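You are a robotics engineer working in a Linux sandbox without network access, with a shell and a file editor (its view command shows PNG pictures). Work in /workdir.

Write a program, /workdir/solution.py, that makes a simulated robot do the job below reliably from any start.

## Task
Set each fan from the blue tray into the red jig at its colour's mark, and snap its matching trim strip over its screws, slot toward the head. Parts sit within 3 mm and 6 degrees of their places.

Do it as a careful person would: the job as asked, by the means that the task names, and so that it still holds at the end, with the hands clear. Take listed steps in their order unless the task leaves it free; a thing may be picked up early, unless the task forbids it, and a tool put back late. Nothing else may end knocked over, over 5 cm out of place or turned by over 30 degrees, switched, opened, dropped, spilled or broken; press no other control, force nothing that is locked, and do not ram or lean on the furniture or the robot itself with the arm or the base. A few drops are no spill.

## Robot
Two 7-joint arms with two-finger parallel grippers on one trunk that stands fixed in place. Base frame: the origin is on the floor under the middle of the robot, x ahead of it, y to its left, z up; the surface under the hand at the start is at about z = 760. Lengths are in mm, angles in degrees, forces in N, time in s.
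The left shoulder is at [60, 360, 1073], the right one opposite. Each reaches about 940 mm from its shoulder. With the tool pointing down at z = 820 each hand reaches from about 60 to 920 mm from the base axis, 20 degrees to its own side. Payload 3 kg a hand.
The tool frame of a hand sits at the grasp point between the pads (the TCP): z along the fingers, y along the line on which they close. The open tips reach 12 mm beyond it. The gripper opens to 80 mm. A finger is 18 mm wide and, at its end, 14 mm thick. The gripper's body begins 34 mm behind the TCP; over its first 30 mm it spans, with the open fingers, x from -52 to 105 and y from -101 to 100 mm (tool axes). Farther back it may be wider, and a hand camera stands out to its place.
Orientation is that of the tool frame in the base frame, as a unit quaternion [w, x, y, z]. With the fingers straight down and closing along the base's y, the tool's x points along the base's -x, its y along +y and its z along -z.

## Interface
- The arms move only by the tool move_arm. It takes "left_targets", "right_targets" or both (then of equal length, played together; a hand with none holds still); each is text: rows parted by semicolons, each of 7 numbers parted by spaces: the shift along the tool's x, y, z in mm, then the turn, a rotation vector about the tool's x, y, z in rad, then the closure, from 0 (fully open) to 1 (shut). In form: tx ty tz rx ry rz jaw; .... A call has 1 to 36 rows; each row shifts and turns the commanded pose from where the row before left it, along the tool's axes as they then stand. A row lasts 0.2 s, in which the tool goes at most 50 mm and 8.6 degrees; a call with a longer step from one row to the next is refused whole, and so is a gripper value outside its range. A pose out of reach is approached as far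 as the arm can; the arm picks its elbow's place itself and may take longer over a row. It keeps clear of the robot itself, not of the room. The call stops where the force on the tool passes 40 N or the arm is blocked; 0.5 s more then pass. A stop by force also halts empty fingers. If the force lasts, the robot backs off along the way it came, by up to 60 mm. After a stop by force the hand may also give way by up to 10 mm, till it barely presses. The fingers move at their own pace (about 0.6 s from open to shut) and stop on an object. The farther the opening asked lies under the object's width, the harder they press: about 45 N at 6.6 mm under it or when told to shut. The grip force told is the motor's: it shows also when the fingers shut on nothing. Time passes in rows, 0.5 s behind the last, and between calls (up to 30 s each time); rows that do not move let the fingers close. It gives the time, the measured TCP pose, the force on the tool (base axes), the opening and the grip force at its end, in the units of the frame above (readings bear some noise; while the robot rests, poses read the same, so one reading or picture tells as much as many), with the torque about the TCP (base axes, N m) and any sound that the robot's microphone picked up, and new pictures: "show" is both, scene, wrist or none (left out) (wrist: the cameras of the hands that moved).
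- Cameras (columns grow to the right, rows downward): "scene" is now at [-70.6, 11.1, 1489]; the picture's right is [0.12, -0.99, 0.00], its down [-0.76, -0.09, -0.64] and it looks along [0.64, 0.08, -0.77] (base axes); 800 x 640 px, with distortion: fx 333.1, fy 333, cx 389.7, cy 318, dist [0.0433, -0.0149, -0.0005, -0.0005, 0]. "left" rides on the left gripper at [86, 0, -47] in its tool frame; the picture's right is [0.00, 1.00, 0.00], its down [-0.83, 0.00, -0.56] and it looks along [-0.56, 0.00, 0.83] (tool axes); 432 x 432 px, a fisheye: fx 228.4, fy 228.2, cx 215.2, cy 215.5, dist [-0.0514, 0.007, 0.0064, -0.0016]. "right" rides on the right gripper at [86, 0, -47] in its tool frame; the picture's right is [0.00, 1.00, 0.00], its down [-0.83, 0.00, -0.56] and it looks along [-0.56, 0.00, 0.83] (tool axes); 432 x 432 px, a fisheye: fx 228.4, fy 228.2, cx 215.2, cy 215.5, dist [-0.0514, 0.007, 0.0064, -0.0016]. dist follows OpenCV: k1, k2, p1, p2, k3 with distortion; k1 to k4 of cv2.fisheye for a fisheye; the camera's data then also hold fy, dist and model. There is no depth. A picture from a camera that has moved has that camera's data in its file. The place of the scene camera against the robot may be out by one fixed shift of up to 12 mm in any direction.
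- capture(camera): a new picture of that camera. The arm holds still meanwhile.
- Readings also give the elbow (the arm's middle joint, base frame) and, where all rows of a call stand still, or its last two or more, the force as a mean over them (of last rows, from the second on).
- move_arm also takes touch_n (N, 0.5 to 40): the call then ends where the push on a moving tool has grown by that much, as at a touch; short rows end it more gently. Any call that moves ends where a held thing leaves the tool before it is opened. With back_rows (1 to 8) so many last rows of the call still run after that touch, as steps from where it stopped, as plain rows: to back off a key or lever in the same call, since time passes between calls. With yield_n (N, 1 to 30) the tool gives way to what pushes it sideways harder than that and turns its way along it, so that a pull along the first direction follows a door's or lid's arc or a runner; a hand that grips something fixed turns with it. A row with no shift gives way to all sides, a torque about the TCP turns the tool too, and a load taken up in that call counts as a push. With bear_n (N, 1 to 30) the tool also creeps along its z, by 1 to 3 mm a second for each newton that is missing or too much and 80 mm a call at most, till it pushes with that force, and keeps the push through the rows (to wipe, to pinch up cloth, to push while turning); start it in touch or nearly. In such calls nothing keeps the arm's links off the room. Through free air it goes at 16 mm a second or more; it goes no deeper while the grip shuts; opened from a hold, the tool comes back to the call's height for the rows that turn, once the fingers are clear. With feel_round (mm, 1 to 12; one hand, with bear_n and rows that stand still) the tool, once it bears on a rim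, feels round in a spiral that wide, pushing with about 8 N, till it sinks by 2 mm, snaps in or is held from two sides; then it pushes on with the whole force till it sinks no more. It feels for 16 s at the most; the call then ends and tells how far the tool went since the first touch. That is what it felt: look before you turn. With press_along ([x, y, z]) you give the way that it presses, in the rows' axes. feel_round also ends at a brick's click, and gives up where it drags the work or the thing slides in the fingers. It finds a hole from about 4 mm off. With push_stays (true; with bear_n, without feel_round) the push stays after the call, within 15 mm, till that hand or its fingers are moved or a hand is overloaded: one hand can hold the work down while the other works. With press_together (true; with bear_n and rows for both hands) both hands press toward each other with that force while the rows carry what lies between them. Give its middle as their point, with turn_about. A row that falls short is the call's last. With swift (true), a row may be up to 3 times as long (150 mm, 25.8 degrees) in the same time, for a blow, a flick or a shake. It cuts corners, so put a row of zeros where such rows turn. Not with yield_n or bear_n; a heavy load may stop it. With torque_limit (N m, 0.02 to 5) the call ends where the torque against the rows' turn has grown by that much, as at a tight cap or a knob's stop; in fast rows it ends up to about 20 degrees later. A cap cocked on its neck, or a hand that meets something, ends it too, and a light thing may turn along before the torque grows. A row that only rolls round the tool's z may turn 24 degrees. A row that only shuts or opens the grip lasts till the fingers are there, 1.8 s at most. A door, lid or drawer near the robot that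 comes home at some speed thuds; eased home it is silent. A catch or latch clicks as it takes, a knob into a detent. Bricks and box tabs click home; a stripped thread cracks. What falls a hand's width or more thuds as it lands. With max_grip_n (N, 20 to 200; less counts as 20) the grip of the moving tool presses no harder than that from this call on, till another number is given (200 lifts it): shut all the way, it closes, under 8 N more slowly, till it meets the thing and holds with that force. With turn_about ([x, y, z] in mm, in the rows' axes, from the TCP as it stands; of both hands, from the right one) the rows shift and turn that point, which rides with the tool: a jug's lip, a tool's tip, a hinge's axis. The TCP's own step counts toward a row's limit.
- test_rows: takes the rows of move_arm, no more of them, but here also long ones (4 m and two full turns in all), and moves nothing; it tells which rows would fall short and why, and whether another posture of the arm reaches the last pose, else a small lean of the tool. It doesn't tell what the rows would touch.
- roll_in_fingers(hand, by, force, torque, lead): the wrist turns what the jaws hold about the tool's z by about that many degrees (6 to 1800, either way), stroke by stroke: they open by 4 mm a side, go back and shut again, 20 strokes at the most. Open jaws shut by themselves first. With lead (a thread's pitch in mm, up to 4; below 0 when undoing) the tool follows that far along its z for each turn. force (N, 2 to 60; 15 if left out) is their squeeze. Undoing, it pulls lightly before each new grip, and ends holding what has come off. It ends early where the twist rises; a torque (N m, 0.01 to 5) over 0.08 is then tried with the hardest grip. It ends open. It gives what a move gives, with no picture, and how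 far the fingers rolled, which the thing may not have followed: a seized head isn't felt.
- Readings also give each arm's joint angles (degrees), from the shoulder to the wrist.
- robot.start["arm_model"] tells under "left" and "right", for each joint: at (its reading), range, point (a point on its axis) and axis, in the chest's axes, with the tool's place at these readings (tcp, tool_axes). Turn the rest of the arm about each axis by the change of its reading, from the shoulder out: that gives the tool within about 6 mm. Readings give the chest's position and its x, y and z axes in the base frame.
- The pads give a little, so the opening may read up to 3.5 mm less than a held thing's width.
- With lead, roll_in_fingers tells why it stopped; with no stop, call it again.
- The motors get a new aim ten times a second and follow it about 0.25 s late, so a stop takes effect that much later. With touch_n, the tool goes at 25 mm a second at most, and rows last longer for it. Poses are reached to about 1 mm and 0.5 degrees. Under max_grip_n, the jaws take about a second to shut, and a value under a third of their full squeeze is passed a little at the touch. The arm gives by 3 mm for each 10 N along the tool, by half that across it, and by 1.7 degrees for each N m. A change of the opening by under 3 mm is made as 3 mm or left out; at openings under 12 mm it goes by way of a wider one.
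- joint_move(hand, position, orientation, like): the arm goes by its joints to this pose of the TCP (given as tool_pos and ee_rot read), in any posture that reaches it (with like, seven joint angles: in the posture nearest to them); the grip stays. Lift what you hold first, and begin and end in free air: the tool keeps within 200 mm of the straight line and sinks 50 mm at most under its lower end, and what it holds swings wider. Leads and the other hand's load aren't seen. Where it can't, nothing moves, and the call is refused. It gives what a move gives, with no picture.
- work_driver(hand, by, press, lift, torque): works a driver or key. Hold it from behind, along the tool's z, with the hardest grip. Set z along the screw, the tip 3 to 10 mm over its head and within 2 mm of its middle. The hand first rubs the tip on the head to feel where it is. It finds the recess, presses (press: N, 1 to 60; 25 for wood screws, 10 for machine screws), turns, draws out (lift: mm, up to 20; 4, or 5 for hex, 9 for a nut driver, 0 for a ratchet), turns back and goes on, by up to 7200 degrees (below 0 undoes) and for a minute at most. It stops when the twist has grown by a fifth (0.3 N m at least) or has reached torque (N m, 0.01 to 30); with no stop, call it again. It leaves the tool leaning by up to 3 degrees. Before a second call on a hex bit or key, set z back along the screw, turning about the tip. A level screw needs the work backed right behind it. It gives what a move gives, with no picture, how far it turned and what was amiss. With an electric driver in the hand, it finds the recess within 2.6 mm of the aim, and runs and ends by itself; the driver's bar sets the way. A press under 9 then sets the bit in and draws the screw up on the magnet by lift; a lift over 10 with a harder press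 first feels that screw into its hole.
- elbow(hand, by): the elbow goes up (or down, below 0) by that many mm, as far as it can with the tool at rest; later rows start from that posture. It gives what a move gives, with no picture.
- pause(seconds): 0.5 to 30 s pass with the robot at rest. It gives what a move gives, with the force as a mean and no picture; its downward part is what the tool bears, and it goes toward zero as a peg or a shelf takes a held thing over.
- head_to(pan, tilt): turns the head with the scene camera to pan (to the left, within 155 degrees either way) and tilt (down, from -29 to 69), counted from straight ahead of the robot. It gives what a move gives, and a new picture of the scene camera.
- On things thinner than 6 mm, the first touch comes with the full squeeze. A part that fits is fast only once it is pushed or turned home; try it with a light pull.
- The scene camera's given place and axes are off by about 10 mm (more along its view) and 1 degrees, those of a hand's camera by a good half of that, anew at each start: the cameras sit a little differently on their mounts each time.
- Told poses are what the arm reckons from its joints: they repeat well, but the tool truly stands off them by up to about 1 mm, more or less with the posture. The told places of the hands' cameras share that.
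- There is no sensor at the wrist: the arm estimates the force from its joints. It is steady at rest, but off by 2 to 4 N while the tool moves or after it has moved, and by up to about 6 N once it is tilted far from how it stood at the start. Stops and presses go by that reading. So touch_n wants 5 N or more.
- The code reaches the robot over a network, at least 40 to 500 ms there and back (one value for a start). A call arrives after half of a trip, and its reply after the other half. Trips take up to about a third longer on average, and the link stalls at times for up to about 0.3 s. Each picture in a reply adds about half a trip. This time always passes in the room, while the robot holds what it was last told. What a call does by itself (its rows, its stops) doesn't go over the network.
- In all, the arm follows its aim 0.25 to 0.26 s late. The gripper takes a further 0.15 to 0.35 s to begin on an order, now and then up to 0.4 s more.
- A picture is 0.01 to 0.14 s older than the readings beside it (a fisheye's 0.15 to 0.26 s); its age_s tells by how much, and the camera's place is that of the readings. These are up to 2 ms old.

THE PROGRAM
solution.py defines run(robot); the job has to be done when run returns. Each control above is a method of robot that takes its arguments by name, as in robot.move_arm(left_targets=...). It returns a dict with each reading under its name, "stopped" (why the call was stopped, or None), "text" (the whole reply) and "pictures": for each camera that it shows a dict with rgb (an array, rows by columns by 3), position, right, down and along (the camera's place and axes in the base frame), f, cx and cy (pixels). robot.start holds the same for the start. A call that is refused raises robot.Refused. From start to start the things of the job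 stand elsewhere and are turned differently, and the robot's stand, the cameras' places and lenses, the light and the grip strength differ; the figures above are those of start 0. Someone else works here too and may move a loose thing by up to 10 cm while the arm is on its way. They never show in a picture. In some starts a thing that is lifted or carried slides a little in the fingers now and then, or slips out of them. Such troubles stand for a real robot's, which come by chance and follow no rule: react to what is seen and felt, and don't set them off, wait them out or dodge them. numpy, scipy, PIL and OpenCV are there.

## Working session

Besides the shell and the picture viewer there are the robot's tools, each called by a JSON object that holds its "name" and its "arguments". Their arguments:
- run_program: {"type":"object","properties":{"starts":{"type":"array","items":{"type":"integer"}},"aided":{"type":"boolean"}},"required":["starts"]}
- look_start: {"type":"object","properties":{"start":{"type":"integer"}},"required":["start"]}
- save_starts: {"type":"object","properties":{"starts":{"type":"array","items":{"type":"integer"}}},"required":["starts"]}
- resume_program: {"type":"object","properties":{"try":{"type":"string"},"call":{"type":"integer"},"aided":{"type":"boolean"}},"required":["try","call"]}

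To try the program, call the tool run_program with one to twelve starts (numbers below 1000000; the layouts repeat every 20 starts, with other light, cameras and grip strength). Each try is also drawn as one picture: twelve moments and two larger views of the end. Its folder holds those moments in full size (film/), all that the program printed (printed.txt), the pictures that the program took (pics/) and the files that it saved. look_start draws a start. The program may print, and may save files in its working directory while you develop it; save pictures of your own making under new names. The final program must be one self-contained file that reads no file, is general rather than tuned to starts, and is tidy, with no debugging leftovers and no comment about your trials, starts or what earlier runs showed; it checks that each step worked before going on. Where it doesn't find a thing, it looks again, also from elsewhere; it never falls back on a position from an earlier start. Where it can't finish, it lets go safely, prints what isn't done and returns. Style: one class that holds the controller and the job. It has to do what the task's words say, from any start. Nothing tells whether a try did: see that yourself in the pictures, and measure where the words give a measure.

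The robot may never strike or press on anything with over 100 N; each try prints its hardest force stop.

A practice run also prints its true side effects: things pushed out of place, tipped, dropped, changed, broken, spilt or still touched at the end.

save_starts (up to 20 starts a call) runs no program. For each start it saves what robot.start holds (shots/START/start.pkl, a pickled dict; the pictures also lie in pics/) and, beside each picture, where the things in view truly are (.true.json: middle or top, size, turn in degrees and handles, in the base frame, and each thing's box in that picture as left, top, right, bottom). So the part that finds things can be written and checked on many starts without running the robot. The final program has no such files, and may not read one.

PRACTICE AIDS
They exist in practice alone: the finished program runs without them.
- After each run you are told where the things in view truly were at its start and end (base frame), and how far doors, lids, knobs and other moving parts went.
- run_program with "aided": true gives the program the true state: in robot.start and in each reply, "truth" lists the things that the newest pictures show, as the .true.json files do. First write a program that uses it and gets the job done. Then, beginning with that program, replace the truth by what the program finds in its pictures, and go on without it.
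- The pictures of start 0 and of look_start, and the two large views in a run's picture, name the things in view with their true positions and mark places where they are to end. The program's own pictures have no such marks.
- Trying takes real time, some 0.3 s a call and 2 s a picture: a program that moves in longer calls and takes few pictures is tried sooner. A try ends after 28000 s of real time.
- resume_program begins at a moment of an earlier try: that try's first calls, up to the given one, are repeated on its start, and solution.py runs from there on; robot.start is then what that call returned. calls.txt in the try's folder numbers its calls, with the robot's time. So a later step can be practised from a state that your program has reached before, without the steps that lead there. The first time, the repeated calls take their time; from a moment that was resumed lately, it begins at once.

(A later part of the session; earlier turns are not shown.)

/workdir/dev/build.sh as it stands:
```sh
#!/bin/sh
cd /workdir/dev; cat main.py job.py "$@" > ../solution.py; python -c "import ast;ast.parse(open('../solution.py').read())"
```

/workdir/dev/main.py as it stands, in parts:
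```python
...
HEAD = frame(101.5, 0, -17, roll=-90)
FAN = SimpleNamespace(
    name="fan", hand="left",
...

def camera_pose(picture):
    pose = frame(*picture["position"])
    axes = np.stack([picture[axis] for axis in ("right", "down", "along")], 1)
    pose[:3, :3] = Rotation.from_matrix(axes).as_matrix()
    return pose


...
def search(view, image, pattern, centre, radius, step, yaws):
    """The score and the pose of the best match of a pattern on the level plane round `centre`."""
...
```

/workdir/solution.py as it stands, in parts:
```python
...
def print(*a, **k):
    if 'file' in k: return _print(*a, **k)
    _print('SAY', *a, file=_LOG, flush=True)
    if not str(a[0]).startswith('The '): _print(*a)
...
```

{"name": "run_program", "arguments": {"starts": [86,87,88,89,90,91], "aided": true}}

```text
start 86: the program ran to its end; ended at 862 s after 564 calls; force stops 0; side effects: none; picture: runs/030_start86/film.png
truly, at the start (base frame, mm): pink tray fan middle [667.0, 345.0, 789.0], turned 4.0 degrees; blue tray fan middle [657.0, 493.0, 789.0], turned 4.0 degrees; yellow tray fan middle [671.0, 271.0, 789.0], turned 4.0 degrees; purple tray fan middle [662.0, 419.0, 789.0], turned 4.0 degrees; pink trim strip middle [645.0, -203.0, 777.0], turned 0.0 degrees; blue trim strip middle [645.0, -291.0, 777.0], turned 0.0 degrees; yellow trim strip middle [645.0, -159.0, 777.0], turned 0.0 degrees; purple trim strip middle [645.0, -247.0, 777.0], turned 0.0 degrees; fan tray middle [665.0, 383.0, 767.0], turned -86.0 degrees; carton flap middle [927.0, -60.0, 950.0], turned to -0.0 degrees (shut 0.0, open 150.0); fan carton middle [930.0, -60.0, 855.0], turned -90.0 degrees; batch card middle [870.0, -220.0, 760.0], turned -90.0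 degrees; trim strip middle [865.0, 365.0, 801.0], turned 0.0 degrees; trim strip middle [865.0, 190.0, 801.0], turned 0.0 degrees; carton flap middle [982.0, 50.0, 979.0], turned to 125.0 degrees (shut 0.0, open 150.0); finished hand fan middle [876.0, 365.0, 783.0], turned 0.0 degrees
truly, at the end (base frame, mm): pink tray fan middle [668.0, 164.0, 797.0], turned 0.0 degrees; blue tray fan middle [668.0, 88.0, 797.0], turned 0.0 degrees; yellow tray fan middle [669.0, 12.0, 797.0], turned 0.0 degrees; purple tray fan middle [668.0, -64.0, 797.0], turned 0.0 degrees; pink trim strip middle [627.0, 164.0, 813.0], turned 0.0 degrees; blue trim strip middle [627.0, 88.0, 813.0], turned 0.0 degrees; yellow trim strip middle [628.0, 12.0, 813.0], turned 0.0 degrees; purple trim strip middle [627.0, -64.0, 813.0], turned 0.0 degrees; fan tray middle [665.0, 383.0, 767.0], turned -86.0 degrees; trim strip middle [865.0, 365.0, 801.0], turned 0.0 degrees
truly, parts that move: carton flap turns from 0 (shut) to 150 (open) degrees: -0 at the start, -0 to -0 on the way, -0 at the end; carton flap turns from 0 (shut) to 150 (open) degrees: 125 at the start, 125 to 125 on the way, 125 at the end; fan head turns from 0 (shut) to 80 (open) degrees: 0 at the start, 0 to 0 on the way, 0 at the end; top pedestal drawer slides from 0 (shut) to 455 (open) mm: 0 at the start, 0 to 0 on the way, 0 at the end; carton flap turns from 0 (shut) to 150 (open) degrees: -0 at the start, -0 to 125 on the way, -0 at the end; fan impeller turns from 0 (shut) to 360 (open) degrees: 0 at the start, 0 to 0 on the way, 0 at the end; fan head turns from 0 (shut) to 80 (open) degrees: 0 at the start, 0 to 0 on the way, 0 at the end; fan head turns from 0 (shut) to 80 (open) degrees: 0 at the start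, 0 to 0 on the way, 0 at the end

start 87: the program ran to its end; ended at 977 s after 541 calls; force stops 0; side effects: none; picture: runs/030_start87/film.png
truly, at the start (base frame, mm): pink tray fan middle [571.0, 328.0, 789.0], turned 1.0 degrees; blue tray fan middle [567.0, 476.0, 789.0], turned 1.0 degrees; yellow tray fan middle [573.0, 254.0, 789.0], turned 1.0 degrees; purple tray fan middle [569.0, 402.0, 789.0], turned 1.0 degrees; pink trim strip middle [545.0, -253.0, 777.0], turned 0.0 degrees; blue trim strip middle [545.0, -341.0, 777.0], turned 0.0 degrees; yellow trim strip middle [545.0, -209.0, 777.0], turned 0.0 degrees; purple trim strip middle [545.0, -297.0, 777.0], turned 0.0 degrees; carton flap middle [827.0, -110.0, 950.0], turned to -0.0 degrees (shut 0.0, open 150.0); fan carton middle [830.0, -110.0, 855.0], turned -90.0 degrees; fan tray middle [571.0, 365.0, 767.0], turned -89.0 degrees; trim strip middle [765.0, 315.0, 801.0], turned 0.0 degrees; trim strip middle [765.0, 140.0, 801.0], turned 0.0 degrees; carton flap middle [882.0, 0.0, 979.0], turned to 125.0 degrees (shut 0.0, open 150.0); finished hand fan middle [776.0, 315.0, 783.0], turned 0.0 degrees; finished hand fan middle [776.0, 140.0, 783.0], turned 0.0 degrees
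truly, at the end (base frame, mm): pink tray fan middle [568.0, 113.0, 797.0], turned 0.0 degrees; blue tray fan middle [568.0, 38.0, 797.0], turned 0.0 degrees; yellow tray fan middle [568.0, -38.0, 797.0], turned 0.0 degrees; purple tray fan middle [569.0, -114.0, 797.0], turned 0.0 degrees; pink trim strip middle [526.0, 113.0, 813.0], turned 0.0 degrees; blue trim strip middle [527.0, 38.0, 813.0], turned 1.0 degrees; yellow trim strip middle [527.0, -38.0, 813.0], turned 0.0 degrees; purple trim strip middle [528.0, -114.0, 813.0], turned 0.0 degrees; fan tray middle [571.0, 365.0, 767.0], turned -89.0 degrees; trim strip middle [765.0, 315.0, 801.0], turned 0.0 degrees; finished hand fan middle [776.0, 315.0, 783.0], turned 0.0 degrees; batch card middle [770.0, -270.0, 760.0], turned -90.0 degrees; trim strip middle [765.0, 140.0, 801.0], turned 0.0 degrees; carton flap middle [827.0, -110.0, 950.0], turned to -0.0 degrees (shut 0.0, open 150.0); battery cell middle [812.0, 564.0, 771.0], turned -158.0 degrees; handle shell middle [817.0, 550.0, 766.0], turned -68.0 degrees
truly, parts that move: carton flap turns from 0 (shut) to 150 (open) degrees: -0 at the start, -0 to -0 on the way, -0 at the end; carton flap turns from 0 (shut) to 150 (open) degrees: 125 at the start, 125 to 125 on the way, 125 at the end; fan head turns from 0 (shut) to 80 (open) degrees: 0 at the start, 0 to 40 on the way, 0 at the end; carton flap turns from 0 (shut) to 150 (open) degrees: -0 at the start, -0 to 125 on the way, -0 at the end; top pedestal drawer slides from 0 (shut) to 455 (open) mm: 0 at the start, 0 to 0 on the way, 0 at the end; fan impeller turns from 0 (shut) to 360 (open) degrees: 0 at the start, 0 to 0 on the way, 0 at the end; fan head turns from 0 (shut) to 80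 (open) degrees: 0 at the start, 0 to 0 on the way, 0 at the end; fan head turns from 0 (shut) to 80 (open) degrees: 0 at the start, 0 to 0 on the way, 0 at the end

start 88: the program ran to its end; ended at 876 s after 537 calls; force stops 0; side effects: none; picture: runs/030_start88/film.png
truly, at the start (base frame, mm): pink tray fan middle [561.0, 352.0, 789.0], turned 2.0 degrees; blue tray fan middle [556.0, 500.0, 789.0], turned 2.0 degrees; yellow tray fan middle [564.0, 278.0, 789.0], turned 2.0 degrees; purple tray fan middle [558.0, 426.0, 789.0], turned 2.0 degrees; pink trim strip middle [545.0, -253.0, 777.0], turned 0.0 degrees; blue trim strip middle [545.0, -341.0, 777.0], turned 0.0 degrees; yellow trim strip middle [545.0, -209.0, 777.0], turned 0.0 degrees; purple trim strip middle [545.0, -297.0, 777.0], turned 0.0 degrees; fan tray middle [561.0, 389.0, 767.0], turned -88.0 degrees; carton flap middle [827.0, -110.0, 950.0], turned to -0.0 degrees (shut 0.0, open 150.0); trim strip middle [765.0, 315.0, 801.0], turned 0.0 degrees; finished hand fan middle [776.0, 315.0, 783.0], turned 0.0 degrees; trim strip middle [765.0, 140.0, 801.0], turned 0.0 degrees; batch card middle [770.0, -270.0, 760.0], turned -90.0 degrees; fan carton middle [830.0, -110.0, 855.0], turned -90.0 degrees; finished hand fan middle [776.0, 140.0, 783.0], turned 0.0 degrees
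truly, at the end (base frame, mm): pink tray fan middle [568.0, 114.0, 797.0], turned 0.0 degrees; blue tray fan middle [568.0, 38.0, 797.0], turned 0.0 degrees; yellow tray fan middle [569.0, -38.0, 797.0], turned 0.0 degrees; purple tray fan middle [568.0, -114.0, 797.0], turned 0.0 degrees; pink trim strip middle [527.0, 114.0, 813.0], turned 0.0 degrees; blue trim strip middle [527.0, 38.0, 813.0], turned 0.0 degrees; yellow trim strip middle [528.0, -38.0, 813.0], turned 0.0 degrees; purple trim strip middle [527.0, -114.0, 813.0], turned 0.0 degrees; fan tray middle [561.0, 389.0, 767.0], turned -88.0 degrees; trim strip middle [765.0, 315.0, 801.0], turned 0.0 degrees; finished hand fan middle [776.0, 315.0, 783.0], turned 0.0 degrees; batch card middle [770.0, -270.0, 760.0], turned -90.0 degrees; trim strip middle [765.0, 140.0, 801.0], turned 0.0 degrees; carton flap middle [827.0, -110.0, 950.0], turned to -0.0 degrees (shut 0.0, open 150.0); battery cell middle [812.0, 564.0, 771.0], turned -158.0 degrees
truly, parts that move: carton flap turns from 0 (shut) to 150 (open) degrees: -0 at the start, -0 to 125 on the way, -0 at the end; carton flap turns from 0 (shut) to 150 (open) degrees: -0 at the start, -0 to -0 on the way, -0 at the end; carton flap turns from 0 (shut) to 150 (open) degrees: 125 at the start, 125 to 125 on the way, 125 at the end; fan head turns from 0 (shut) to 80 (open) degrees: 0 at the start, 0 to 0 on the way, 0 at the end; top pedestal drawer slides from 0 (shut) to 455 (open) mm: 0 at the start, 0 to 0 on the way, 0 at the end; fan impeller turns from 0 (shut) to 360 (open) degrees: 0 at the start, 0 to 0 on the way, 0 at the end; fan button slides from 0 (shut) to 1 (open) mm: -0 at the start, -0 to -0 on the way, -0 at the end;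 fan head turns from 0 (shut) to 80 (open) degrees: 0 at the start, 0 to 0 on the way, 0 at the end

start 89: the program ran to its end; ended at 1179 s after 729 calls; force stops 0; side effects: none; picture: runs/030_start89/film.png
truly, at the start (base frame, mm): pink tray fan middle [615.0, 424.0, 789.0], turned 1.0 degrees; blue tray fan middle [612.0, 572.0, 789.0], turned 1.0 degrees; yellow tray fan middle [617.0, 350.0, 789.0], turned 1.0 degrees; purple tray fan middle [613.0, 498.0, 789.0], turned 1.0 degrees; pink trim strip middle [595.0, -153.0, 777.0], turned 0.0 degrees; blue trim strip middle [595.0, -241.0, 777.0], turned 0.0 degrees; yellow trim strip middle [595.0, -109.0, 777.0], turned 0.0 degrees; purple trim strip middle [595.0, -197.0, 777.0], turned 0.0 degrees; fan tray middle [615.0, 461.0, 767.0], turned -89.0 degrees; trim strip middle [815.0, 240.0, 801.0], turned 0.0 degrees; trim strip middle [815.0, 415.0, 801.0], turned 0.0 degrees; finished hand fan middle [826.0, 240.0, 783.0], turned 0.0 degrees; finished hand fan middle [826.0, 415.0, 783.0], turned 0.0 degrees; carton flap middle [877.0, -10.0, 950.0], turned to -0.0 degrees (shut 0.0, open 150.0); fan carton middle [880.0, 100.0, 855.0], turned -90.0 degrees; fan head middle [914.0, 240.0, 788.0], turned to 0.0 degrees (shut 0.0, open 80.0)
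truly, at the end (base frame, mm): pink tray fan middle [618.0, 214.0, 797.0], turned -1.0 degrees; blue tray fan middle [618.0, 138.0, 797.0], turned 0.0 degrees; yellow tray fan middle [619.0, 62.0, 797.0], turned 0.0 degrees; purple tray fan middle [619.0, -14.0, 797.0], turned 0.0 degrees; pink trim strip middle [577.0, 214.0, 813.0], turned -1.0 degrees; blue trim strip middle [577.0, 138.0, 813.0], turned 0.0 degrees; yellow trim strip middle [578.0, 62.0, 813.0], turned -1.0 degrees; purple trim strip middle [578.0, -14.0, 813.0], turned 0.0 degrees; fan tray middle [615.0, 461.0, 767.0], turned -89.0 degrees; trim strip middle [815.0, 415.0, 801.0], turned 0.0 degrees; finished hand fan middle [826.0, 415.0, 783.0], turned 0.0 degrees; batch card middle [820.0, -170.0, 760.0], turned -90.0 degrees
truly, parts that move: carton flap turns from 0 (shut) to 150 (open) degrees: -0 at the start, -0 to 125 on the way, -0 at the end; fan head turns from 0 (shut) to 80 (open) degrees: 0 at the start, 0 to 40 on the way, 0 at the end; carton flap turns from 0 (shut) to 150 (open) degrees: -0 at the start, -0 to -0 on the way, -0 at the end; carton flap turns from 0 (shut) to 150 (open) degrees: 125 at the start, 125 to 125 on the way, 125 at the end; top pedestal drawer slides from 0 (shut) to 455 (open) mm: 0 at the start, 0 to 0 on the way, 0 at the end; fan impeller turns from 0 (shut) to 360 (open) degrees: 0 at the start, 0 to 0 on the way, 0 at the end; fan head turns from 0 (shut) to 80 (open) degrees: 0 at the start, 0 to 0 on the way, 0 at the end; fan head turns from 0 (shut) to 80 (open) degrees: 0 at the start, 0 to 0 on the way, 0 at the end

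start 90: the program ran to its end; ended at 895 s after 562 calls; force stops 0; side effects: none; picture: runs/030_start90/film.png
truly, at the start (base frame, mm): pink tray fan middle [609.0, 349.0, 789.0], turned 2.0 degrees; blue tray fan middle [603.0, 497.0, 789.0], turned 2.0 degrees; yellow tray fan middle [612.0, 275.0, 789.0], turned 2.0 degrees; purple tray fan middle [606.0, 423.0, 789.0], turned 2.0 degrees; pink trim strip middle [595.0, -253.0, 777.0], turned 0.0 degrees; blue trim strip middle [595.0, -341.0, 777.0], turned 0.0 degrees; yellow trim strip middle [595.0, -209.0, 777.0], turned 0.0 degrees; purple trim strip middle [595.0, -297.0, 777.0], turned 0.0 degrees; fan tray middle [608.0, 386.0, 767.0], turned -88.0 degrees; trim strip middle [815.0, 315.0, 801.0], turned 0.0 degrees; trim strip middle [815.0, 140.0, 801.0], turned 0.0 degrees; carton flap middle [877.0, -110.0, 950.0], turned to -0.0 degrees (shut 0.0, open 150.0); finished hand fan middle [826.0, 315.0, 783.0], turned 0.0 degrees; finished hand fan middle [826.0, 140.0, 783.0], turned 0.0 degrees; fan carton middle [880.0, -110.0, 855.0], turned -90.0 degrees; batch card middle [820.0, -270.0, 760.0], turned -90.0 degrees
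truly, at the end (base frame, mm): pink tray fan middle [618.0, 114.0, 797.0], turned 0.0 degrees; blue tray fan middle [618.0, 38.0, 797.0], turned 0.0 degrees; yellow tray fan middle [619.0, -38.0, 797.0], turned 0.0 degrees; purple tray fan middle [618.0, -114.0, 797.0], turned 0.0 degrees; pink trim strip middle [577.0, 114.0, 813.0], turned 0.0 degrees; blue trim strip middle [577.0, 38.0, 813.0], turned 0.0 degrees; yellow trim strip middle [578.0, -38.0, 813.0], turned -1.0 degrees; purple trim strip middle [577.0, -114.0, 813.0], turned 0.0 degrees; fan tray middle [608.0, 386.0, 767.0], turned -88.0 degrees; trim strip middle [815.0, 315.0, 801.0], turned 0.0 degrees; finished hand fan middle [826.0, 315.0, 783.0], turned 0.0 degrees; batch card middle [820.0, -270.0, 760.0], turned -90.0 degrees
truly, parts that move: carton flap turns from 0 (shut) to 150 (open) degrees: -0 at the start, -0 to -0 on the way, -0 at the end; carton flap turns from 0 (shut) to 150 (open) degrees: -0 at the start, -0 to -0 on the way, -0 at the end; carton flap turns from 0 (shut) to 150 (open) degrees: 125 at the start, 125 to 125 on the way, 125 at the end; fan head turns from 0 (shut) to 80 (open) degrees: 0 at the start, 0 to 40 on the way, 0 at the end; top pedestal drawer slides from 0 (shut) to 455 (open) mm: 0 at the start, 0 to 0 on the way, 0 at the end; fan impeller turns from 0 (shut) to 360 (open) degrees: 0 at the start, 0 to 0 on the way, 0 at the end; fan button slides from 0 (shut) to 1 (open) mm: -0 at the start, -0 to -0 on the way, -0 at the end; fan head turns from 0 (shut) to 80 (open) degrees: 0 at the start, 0 to 0 on the way, 0 at the end

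start 91: the program ran to its end; ended at 943 s after 535 calls; force stops 0; side effects: none; picture: runs/030_start91/film.png
truly, at the start (base frame, mm): pink tray fan middle [564.0, 267.0, 789.0], turned 0.0 degrees; blue tray fan middle [563.0, 415.0, 789.0], turned 0.0 degrees; yellow tray fan middle [565.0, 193.0, 789.0], turned 0.0 degrees; purple tray fan middle [564.0, 341.0, 789.0], turned 0.0 degrees; pink trim strip middle [545.0, -303.0, 777.0], turned 0.0 degrees; blue trim strip middle [545.0, -391.0, 777.0], turned 0.0 degrees; yellow trim strip middle [545.0, -259.0, 777.0], turned 0.0 degrees; purple trim strip middle [545.0, -347.0, 777.0], turned 0.0 degrees; carton flap middle [827.0, -160.0, 950.0], turned to -0.0 degrees (shut 0.0, open 150.0); fan carton middle [830.0, -160.0, 855.0], turned -90.0 degrees; batch card middle [770.0, -320.0, 760.0], turned -90.0 degrees; fan tray middle [565.0, 304.0, 767.0], turned -90.0 degrees; carton flap middle [882.0, -50.0, 979.0], turned to 125.0 degrees (shut 0.0, open 150.0); fan carton middle [830.0, -50.0, 855.0], turned -90.0 degrees; trim strip middle [765.0, 90.0, 801.0], turned 0.0 degrees; trim strip middle [765.0, 265.0, 801.0], turned 0.0 degrees
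truly, at the end (base frame, mm): pink tray fan middle [569.0, 64.0, 797.0], turned 0.0 degrees; blue tray fan middle [568.0, -12.0, 796.0], turned 0.0 degrees; yellow tray fan middle [568.0, -88.0, 797.0], turned 0.0 degrees; purple tray fan middle [569.0, -164.0, 797.0], turned 0.0 degrees; pink trim strip middle [528.0, 64.0, 813.0], turned 0.0 degrees; blue trim strip middle [527.0, -12.0, 813.0], turned 0.0 degrees; yellow trim strip middle [527.0, -88.0, 813.0], turned 0.0 degrees; purple trim strip middle [528.0, -164.0, 813.0], turned -1.0 degrees; fan tray middle [565.0, 304.0, 767.0], turned -90.0 degrees; trim strip middle [765.0, 265.0, 801.0], turned 0.0 degrees; finished hand fan middle [776.0, 265.0, 783.0], turned 0.0 degrees; batch card middle [770.0, -320.0, 760.0], turned -90.0 degrees; trim strip middle [765.0, 90.0, 801.0], turned 0.0 degrees; battery cell middle [812.0, 514.0, 771.0], turned -158.0 degrees; carton flap middle [827.0, -160.0, 950.0], turned to -0.0 degrees (shut 0.0, open 150.0); handle shell middle [817.0, 500.0, 766.0], turned -68.0 degrees
truly, parts that move: carton flap turns from 0 (shut) to 150 (open) degrees: -0 at the start, -0 to -0 on the way, -0 at the end; carton flap turns from 0 (shut) to 150 (open) degrees: 125 at the start, 125 to 125 on the way, 125 at the end; fan head turns from 0 (shut) to 80 (open) degrees: 0 at the start, 0 to 0 on the way, 0 at the end; carton flap turns from 0 (shut) to 150 (open) degrees: -0 at the start, -0 to 125 on the way, -0 at the end; top pedestal drawer slides from 0 (shut) to 455 (open) mm: 0 at the start, 0 to 0 on the way, 0 at the end; fan impeller turns from 0 (shut) to 360 (open) degrees: 0 at the start, 0 to 0 on the way, 0 at the end; fan head turns from 0 (shut) to 80 (open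) degrees: 0 at the start, 0 to 0 on the way, 0 at the end; fan head turns from 0 (shut) to 80 (open) degrees: 0 at the start, 0 to 0 on the way, 0 at the end
```

```bash
cd /workdir/dev; python dg.py '030*' | grep -v "    id\|practice drop" | cut -c1-110; ./build.sh; cp main.py main_v7.py; cp job.py job_v7.py; grep -n "open(\|pickle\|truth\|import" ../solution.py; python - <<'EOF'
import ast,re
src=open('/workdir/solution.py').read(); t=ast.parse(src)
names=[n.name for n in ast.walk(t) if isinstance(n,(ast.FunctionDef,))]+[x.id for n in t.body if isinstance(n,ast.Assign) for x in n.targets if isinstance(x,ast.Name)]
print([n for n in names if len(re.findall(r'\b'+n+r'\b',src))<2])
attrs=set(re.findall(r'self\.(\w+)',src)); print([a for a in attrs if len(re.findall(r'\b'+a+r'\b',src))<2])
for k in re.findall(r'(\w+)=',src[src.index('FAN = Simple'):src.index('def camera_pose')]):
    if not re.search(r'\.'+k+r'\b',src): print('unused field',k)
EOF
```

```text
== 030_start86
DROP fan blue at [-21. 38. 66. -0.] 30
DROP strip blue at [ -16. -245. 46. 90.] 48
  blue strip: its place could not be measured.
DROP fan yellow at [-19. 219. 102. -18.] 78
DROP strip purple at [ -13. -297. 45. 52.] 112
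  unwind left [33, -20, -43, 139, -16, 57, 1] [3, -15, -14, 140, -4, 55,
== 030_start87
DROP fan pink at [-16. 167. 102. -90.] 14
  unwind left [-48, 71, 80, 125, -79, 72, 74] [-1, -16, -4, 141, -2, 55,
DROP fan yellow at [-16. 158. 101. -89.] 61
DROP fan purple at [-17. 302. 102. -90.] 92
DROP strip purple at [ -14. -114. 70. 90.] 111
== 030_start88
DROP strip pink at [-15. 115. 70. 90.] 24
  unwind left [40, -23, -43, 141, -18, 57, 9] [-3, -16, -2, 141, -1, 55,
DROP fan purple at [-16. 205. 103. -90.] 78
  purple strip: stopped in row 5 (right hand): the held thing left the t
DROP strip purple at [ -16. -296. 45. 90.] 105
== 030_start89
DROP fan pink at [-18. 270. 102. -90.] 14
DROP fan blue at [-14. 45. 66. -90.] 39
  blue fan: there is no room for the fingers beside it.
  blue fan: the fan does not lie home in its nest.
DROP strip yellow at [ -14. -208. 45. 82.] 109
  unwind left [29, -18, -45, 137, -16, 56, -6] [-8, -13, -10, 138, -3, 5
DROP fan purple at [-16. 251. 101. -90.] 143
DROP strip purple at [ -21. -113. 70. 37.] 162
== 030_start90
DROP strip pink at [ -16. -253. 45. 90.] 23
DROP fan blue at [-18. 493. 101. -82.] 39
DROP fan yellow at [-15. -32. 63. -90.] 70
DROP strip yellow at [ -16. -105. 44. 90.] 91
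DROP strip purple at [ -19. -114. 70. 67.] 123
  unwind left [38, -21, -42, 141, -16, 56, 7] [-9, -16, 4, 141, 1, 55, -
== 030_start91
DROP fan pink at [-26. 316. 102. 0.] 14
DROP strip pink at [-21. 113. 71. 38.] 33
DROP fan yellow at [-26. 242. 101. 0.] 65
  unwind left [47, -23, -44, 141, -18, 58, 16] [15, -17, -13, 141, -4, 5
DROP fan purple at [-19. -57. 102. -90.] 90
DROP strip purple at [ -16. -182. 45. 90.] 111
7:from contextlib import suppress
8:from types import SimpleNamespace
10:import cv2
11:import numpy as np
12:from numpy.linalg import inv, norm
13:from scipy.ndimage import gaussian_filter1d
14:from scipy.spatial.transform import Rotation
['__init__']
[]
unused field x
unused field z
unused field z
unused field key
unused field z
```

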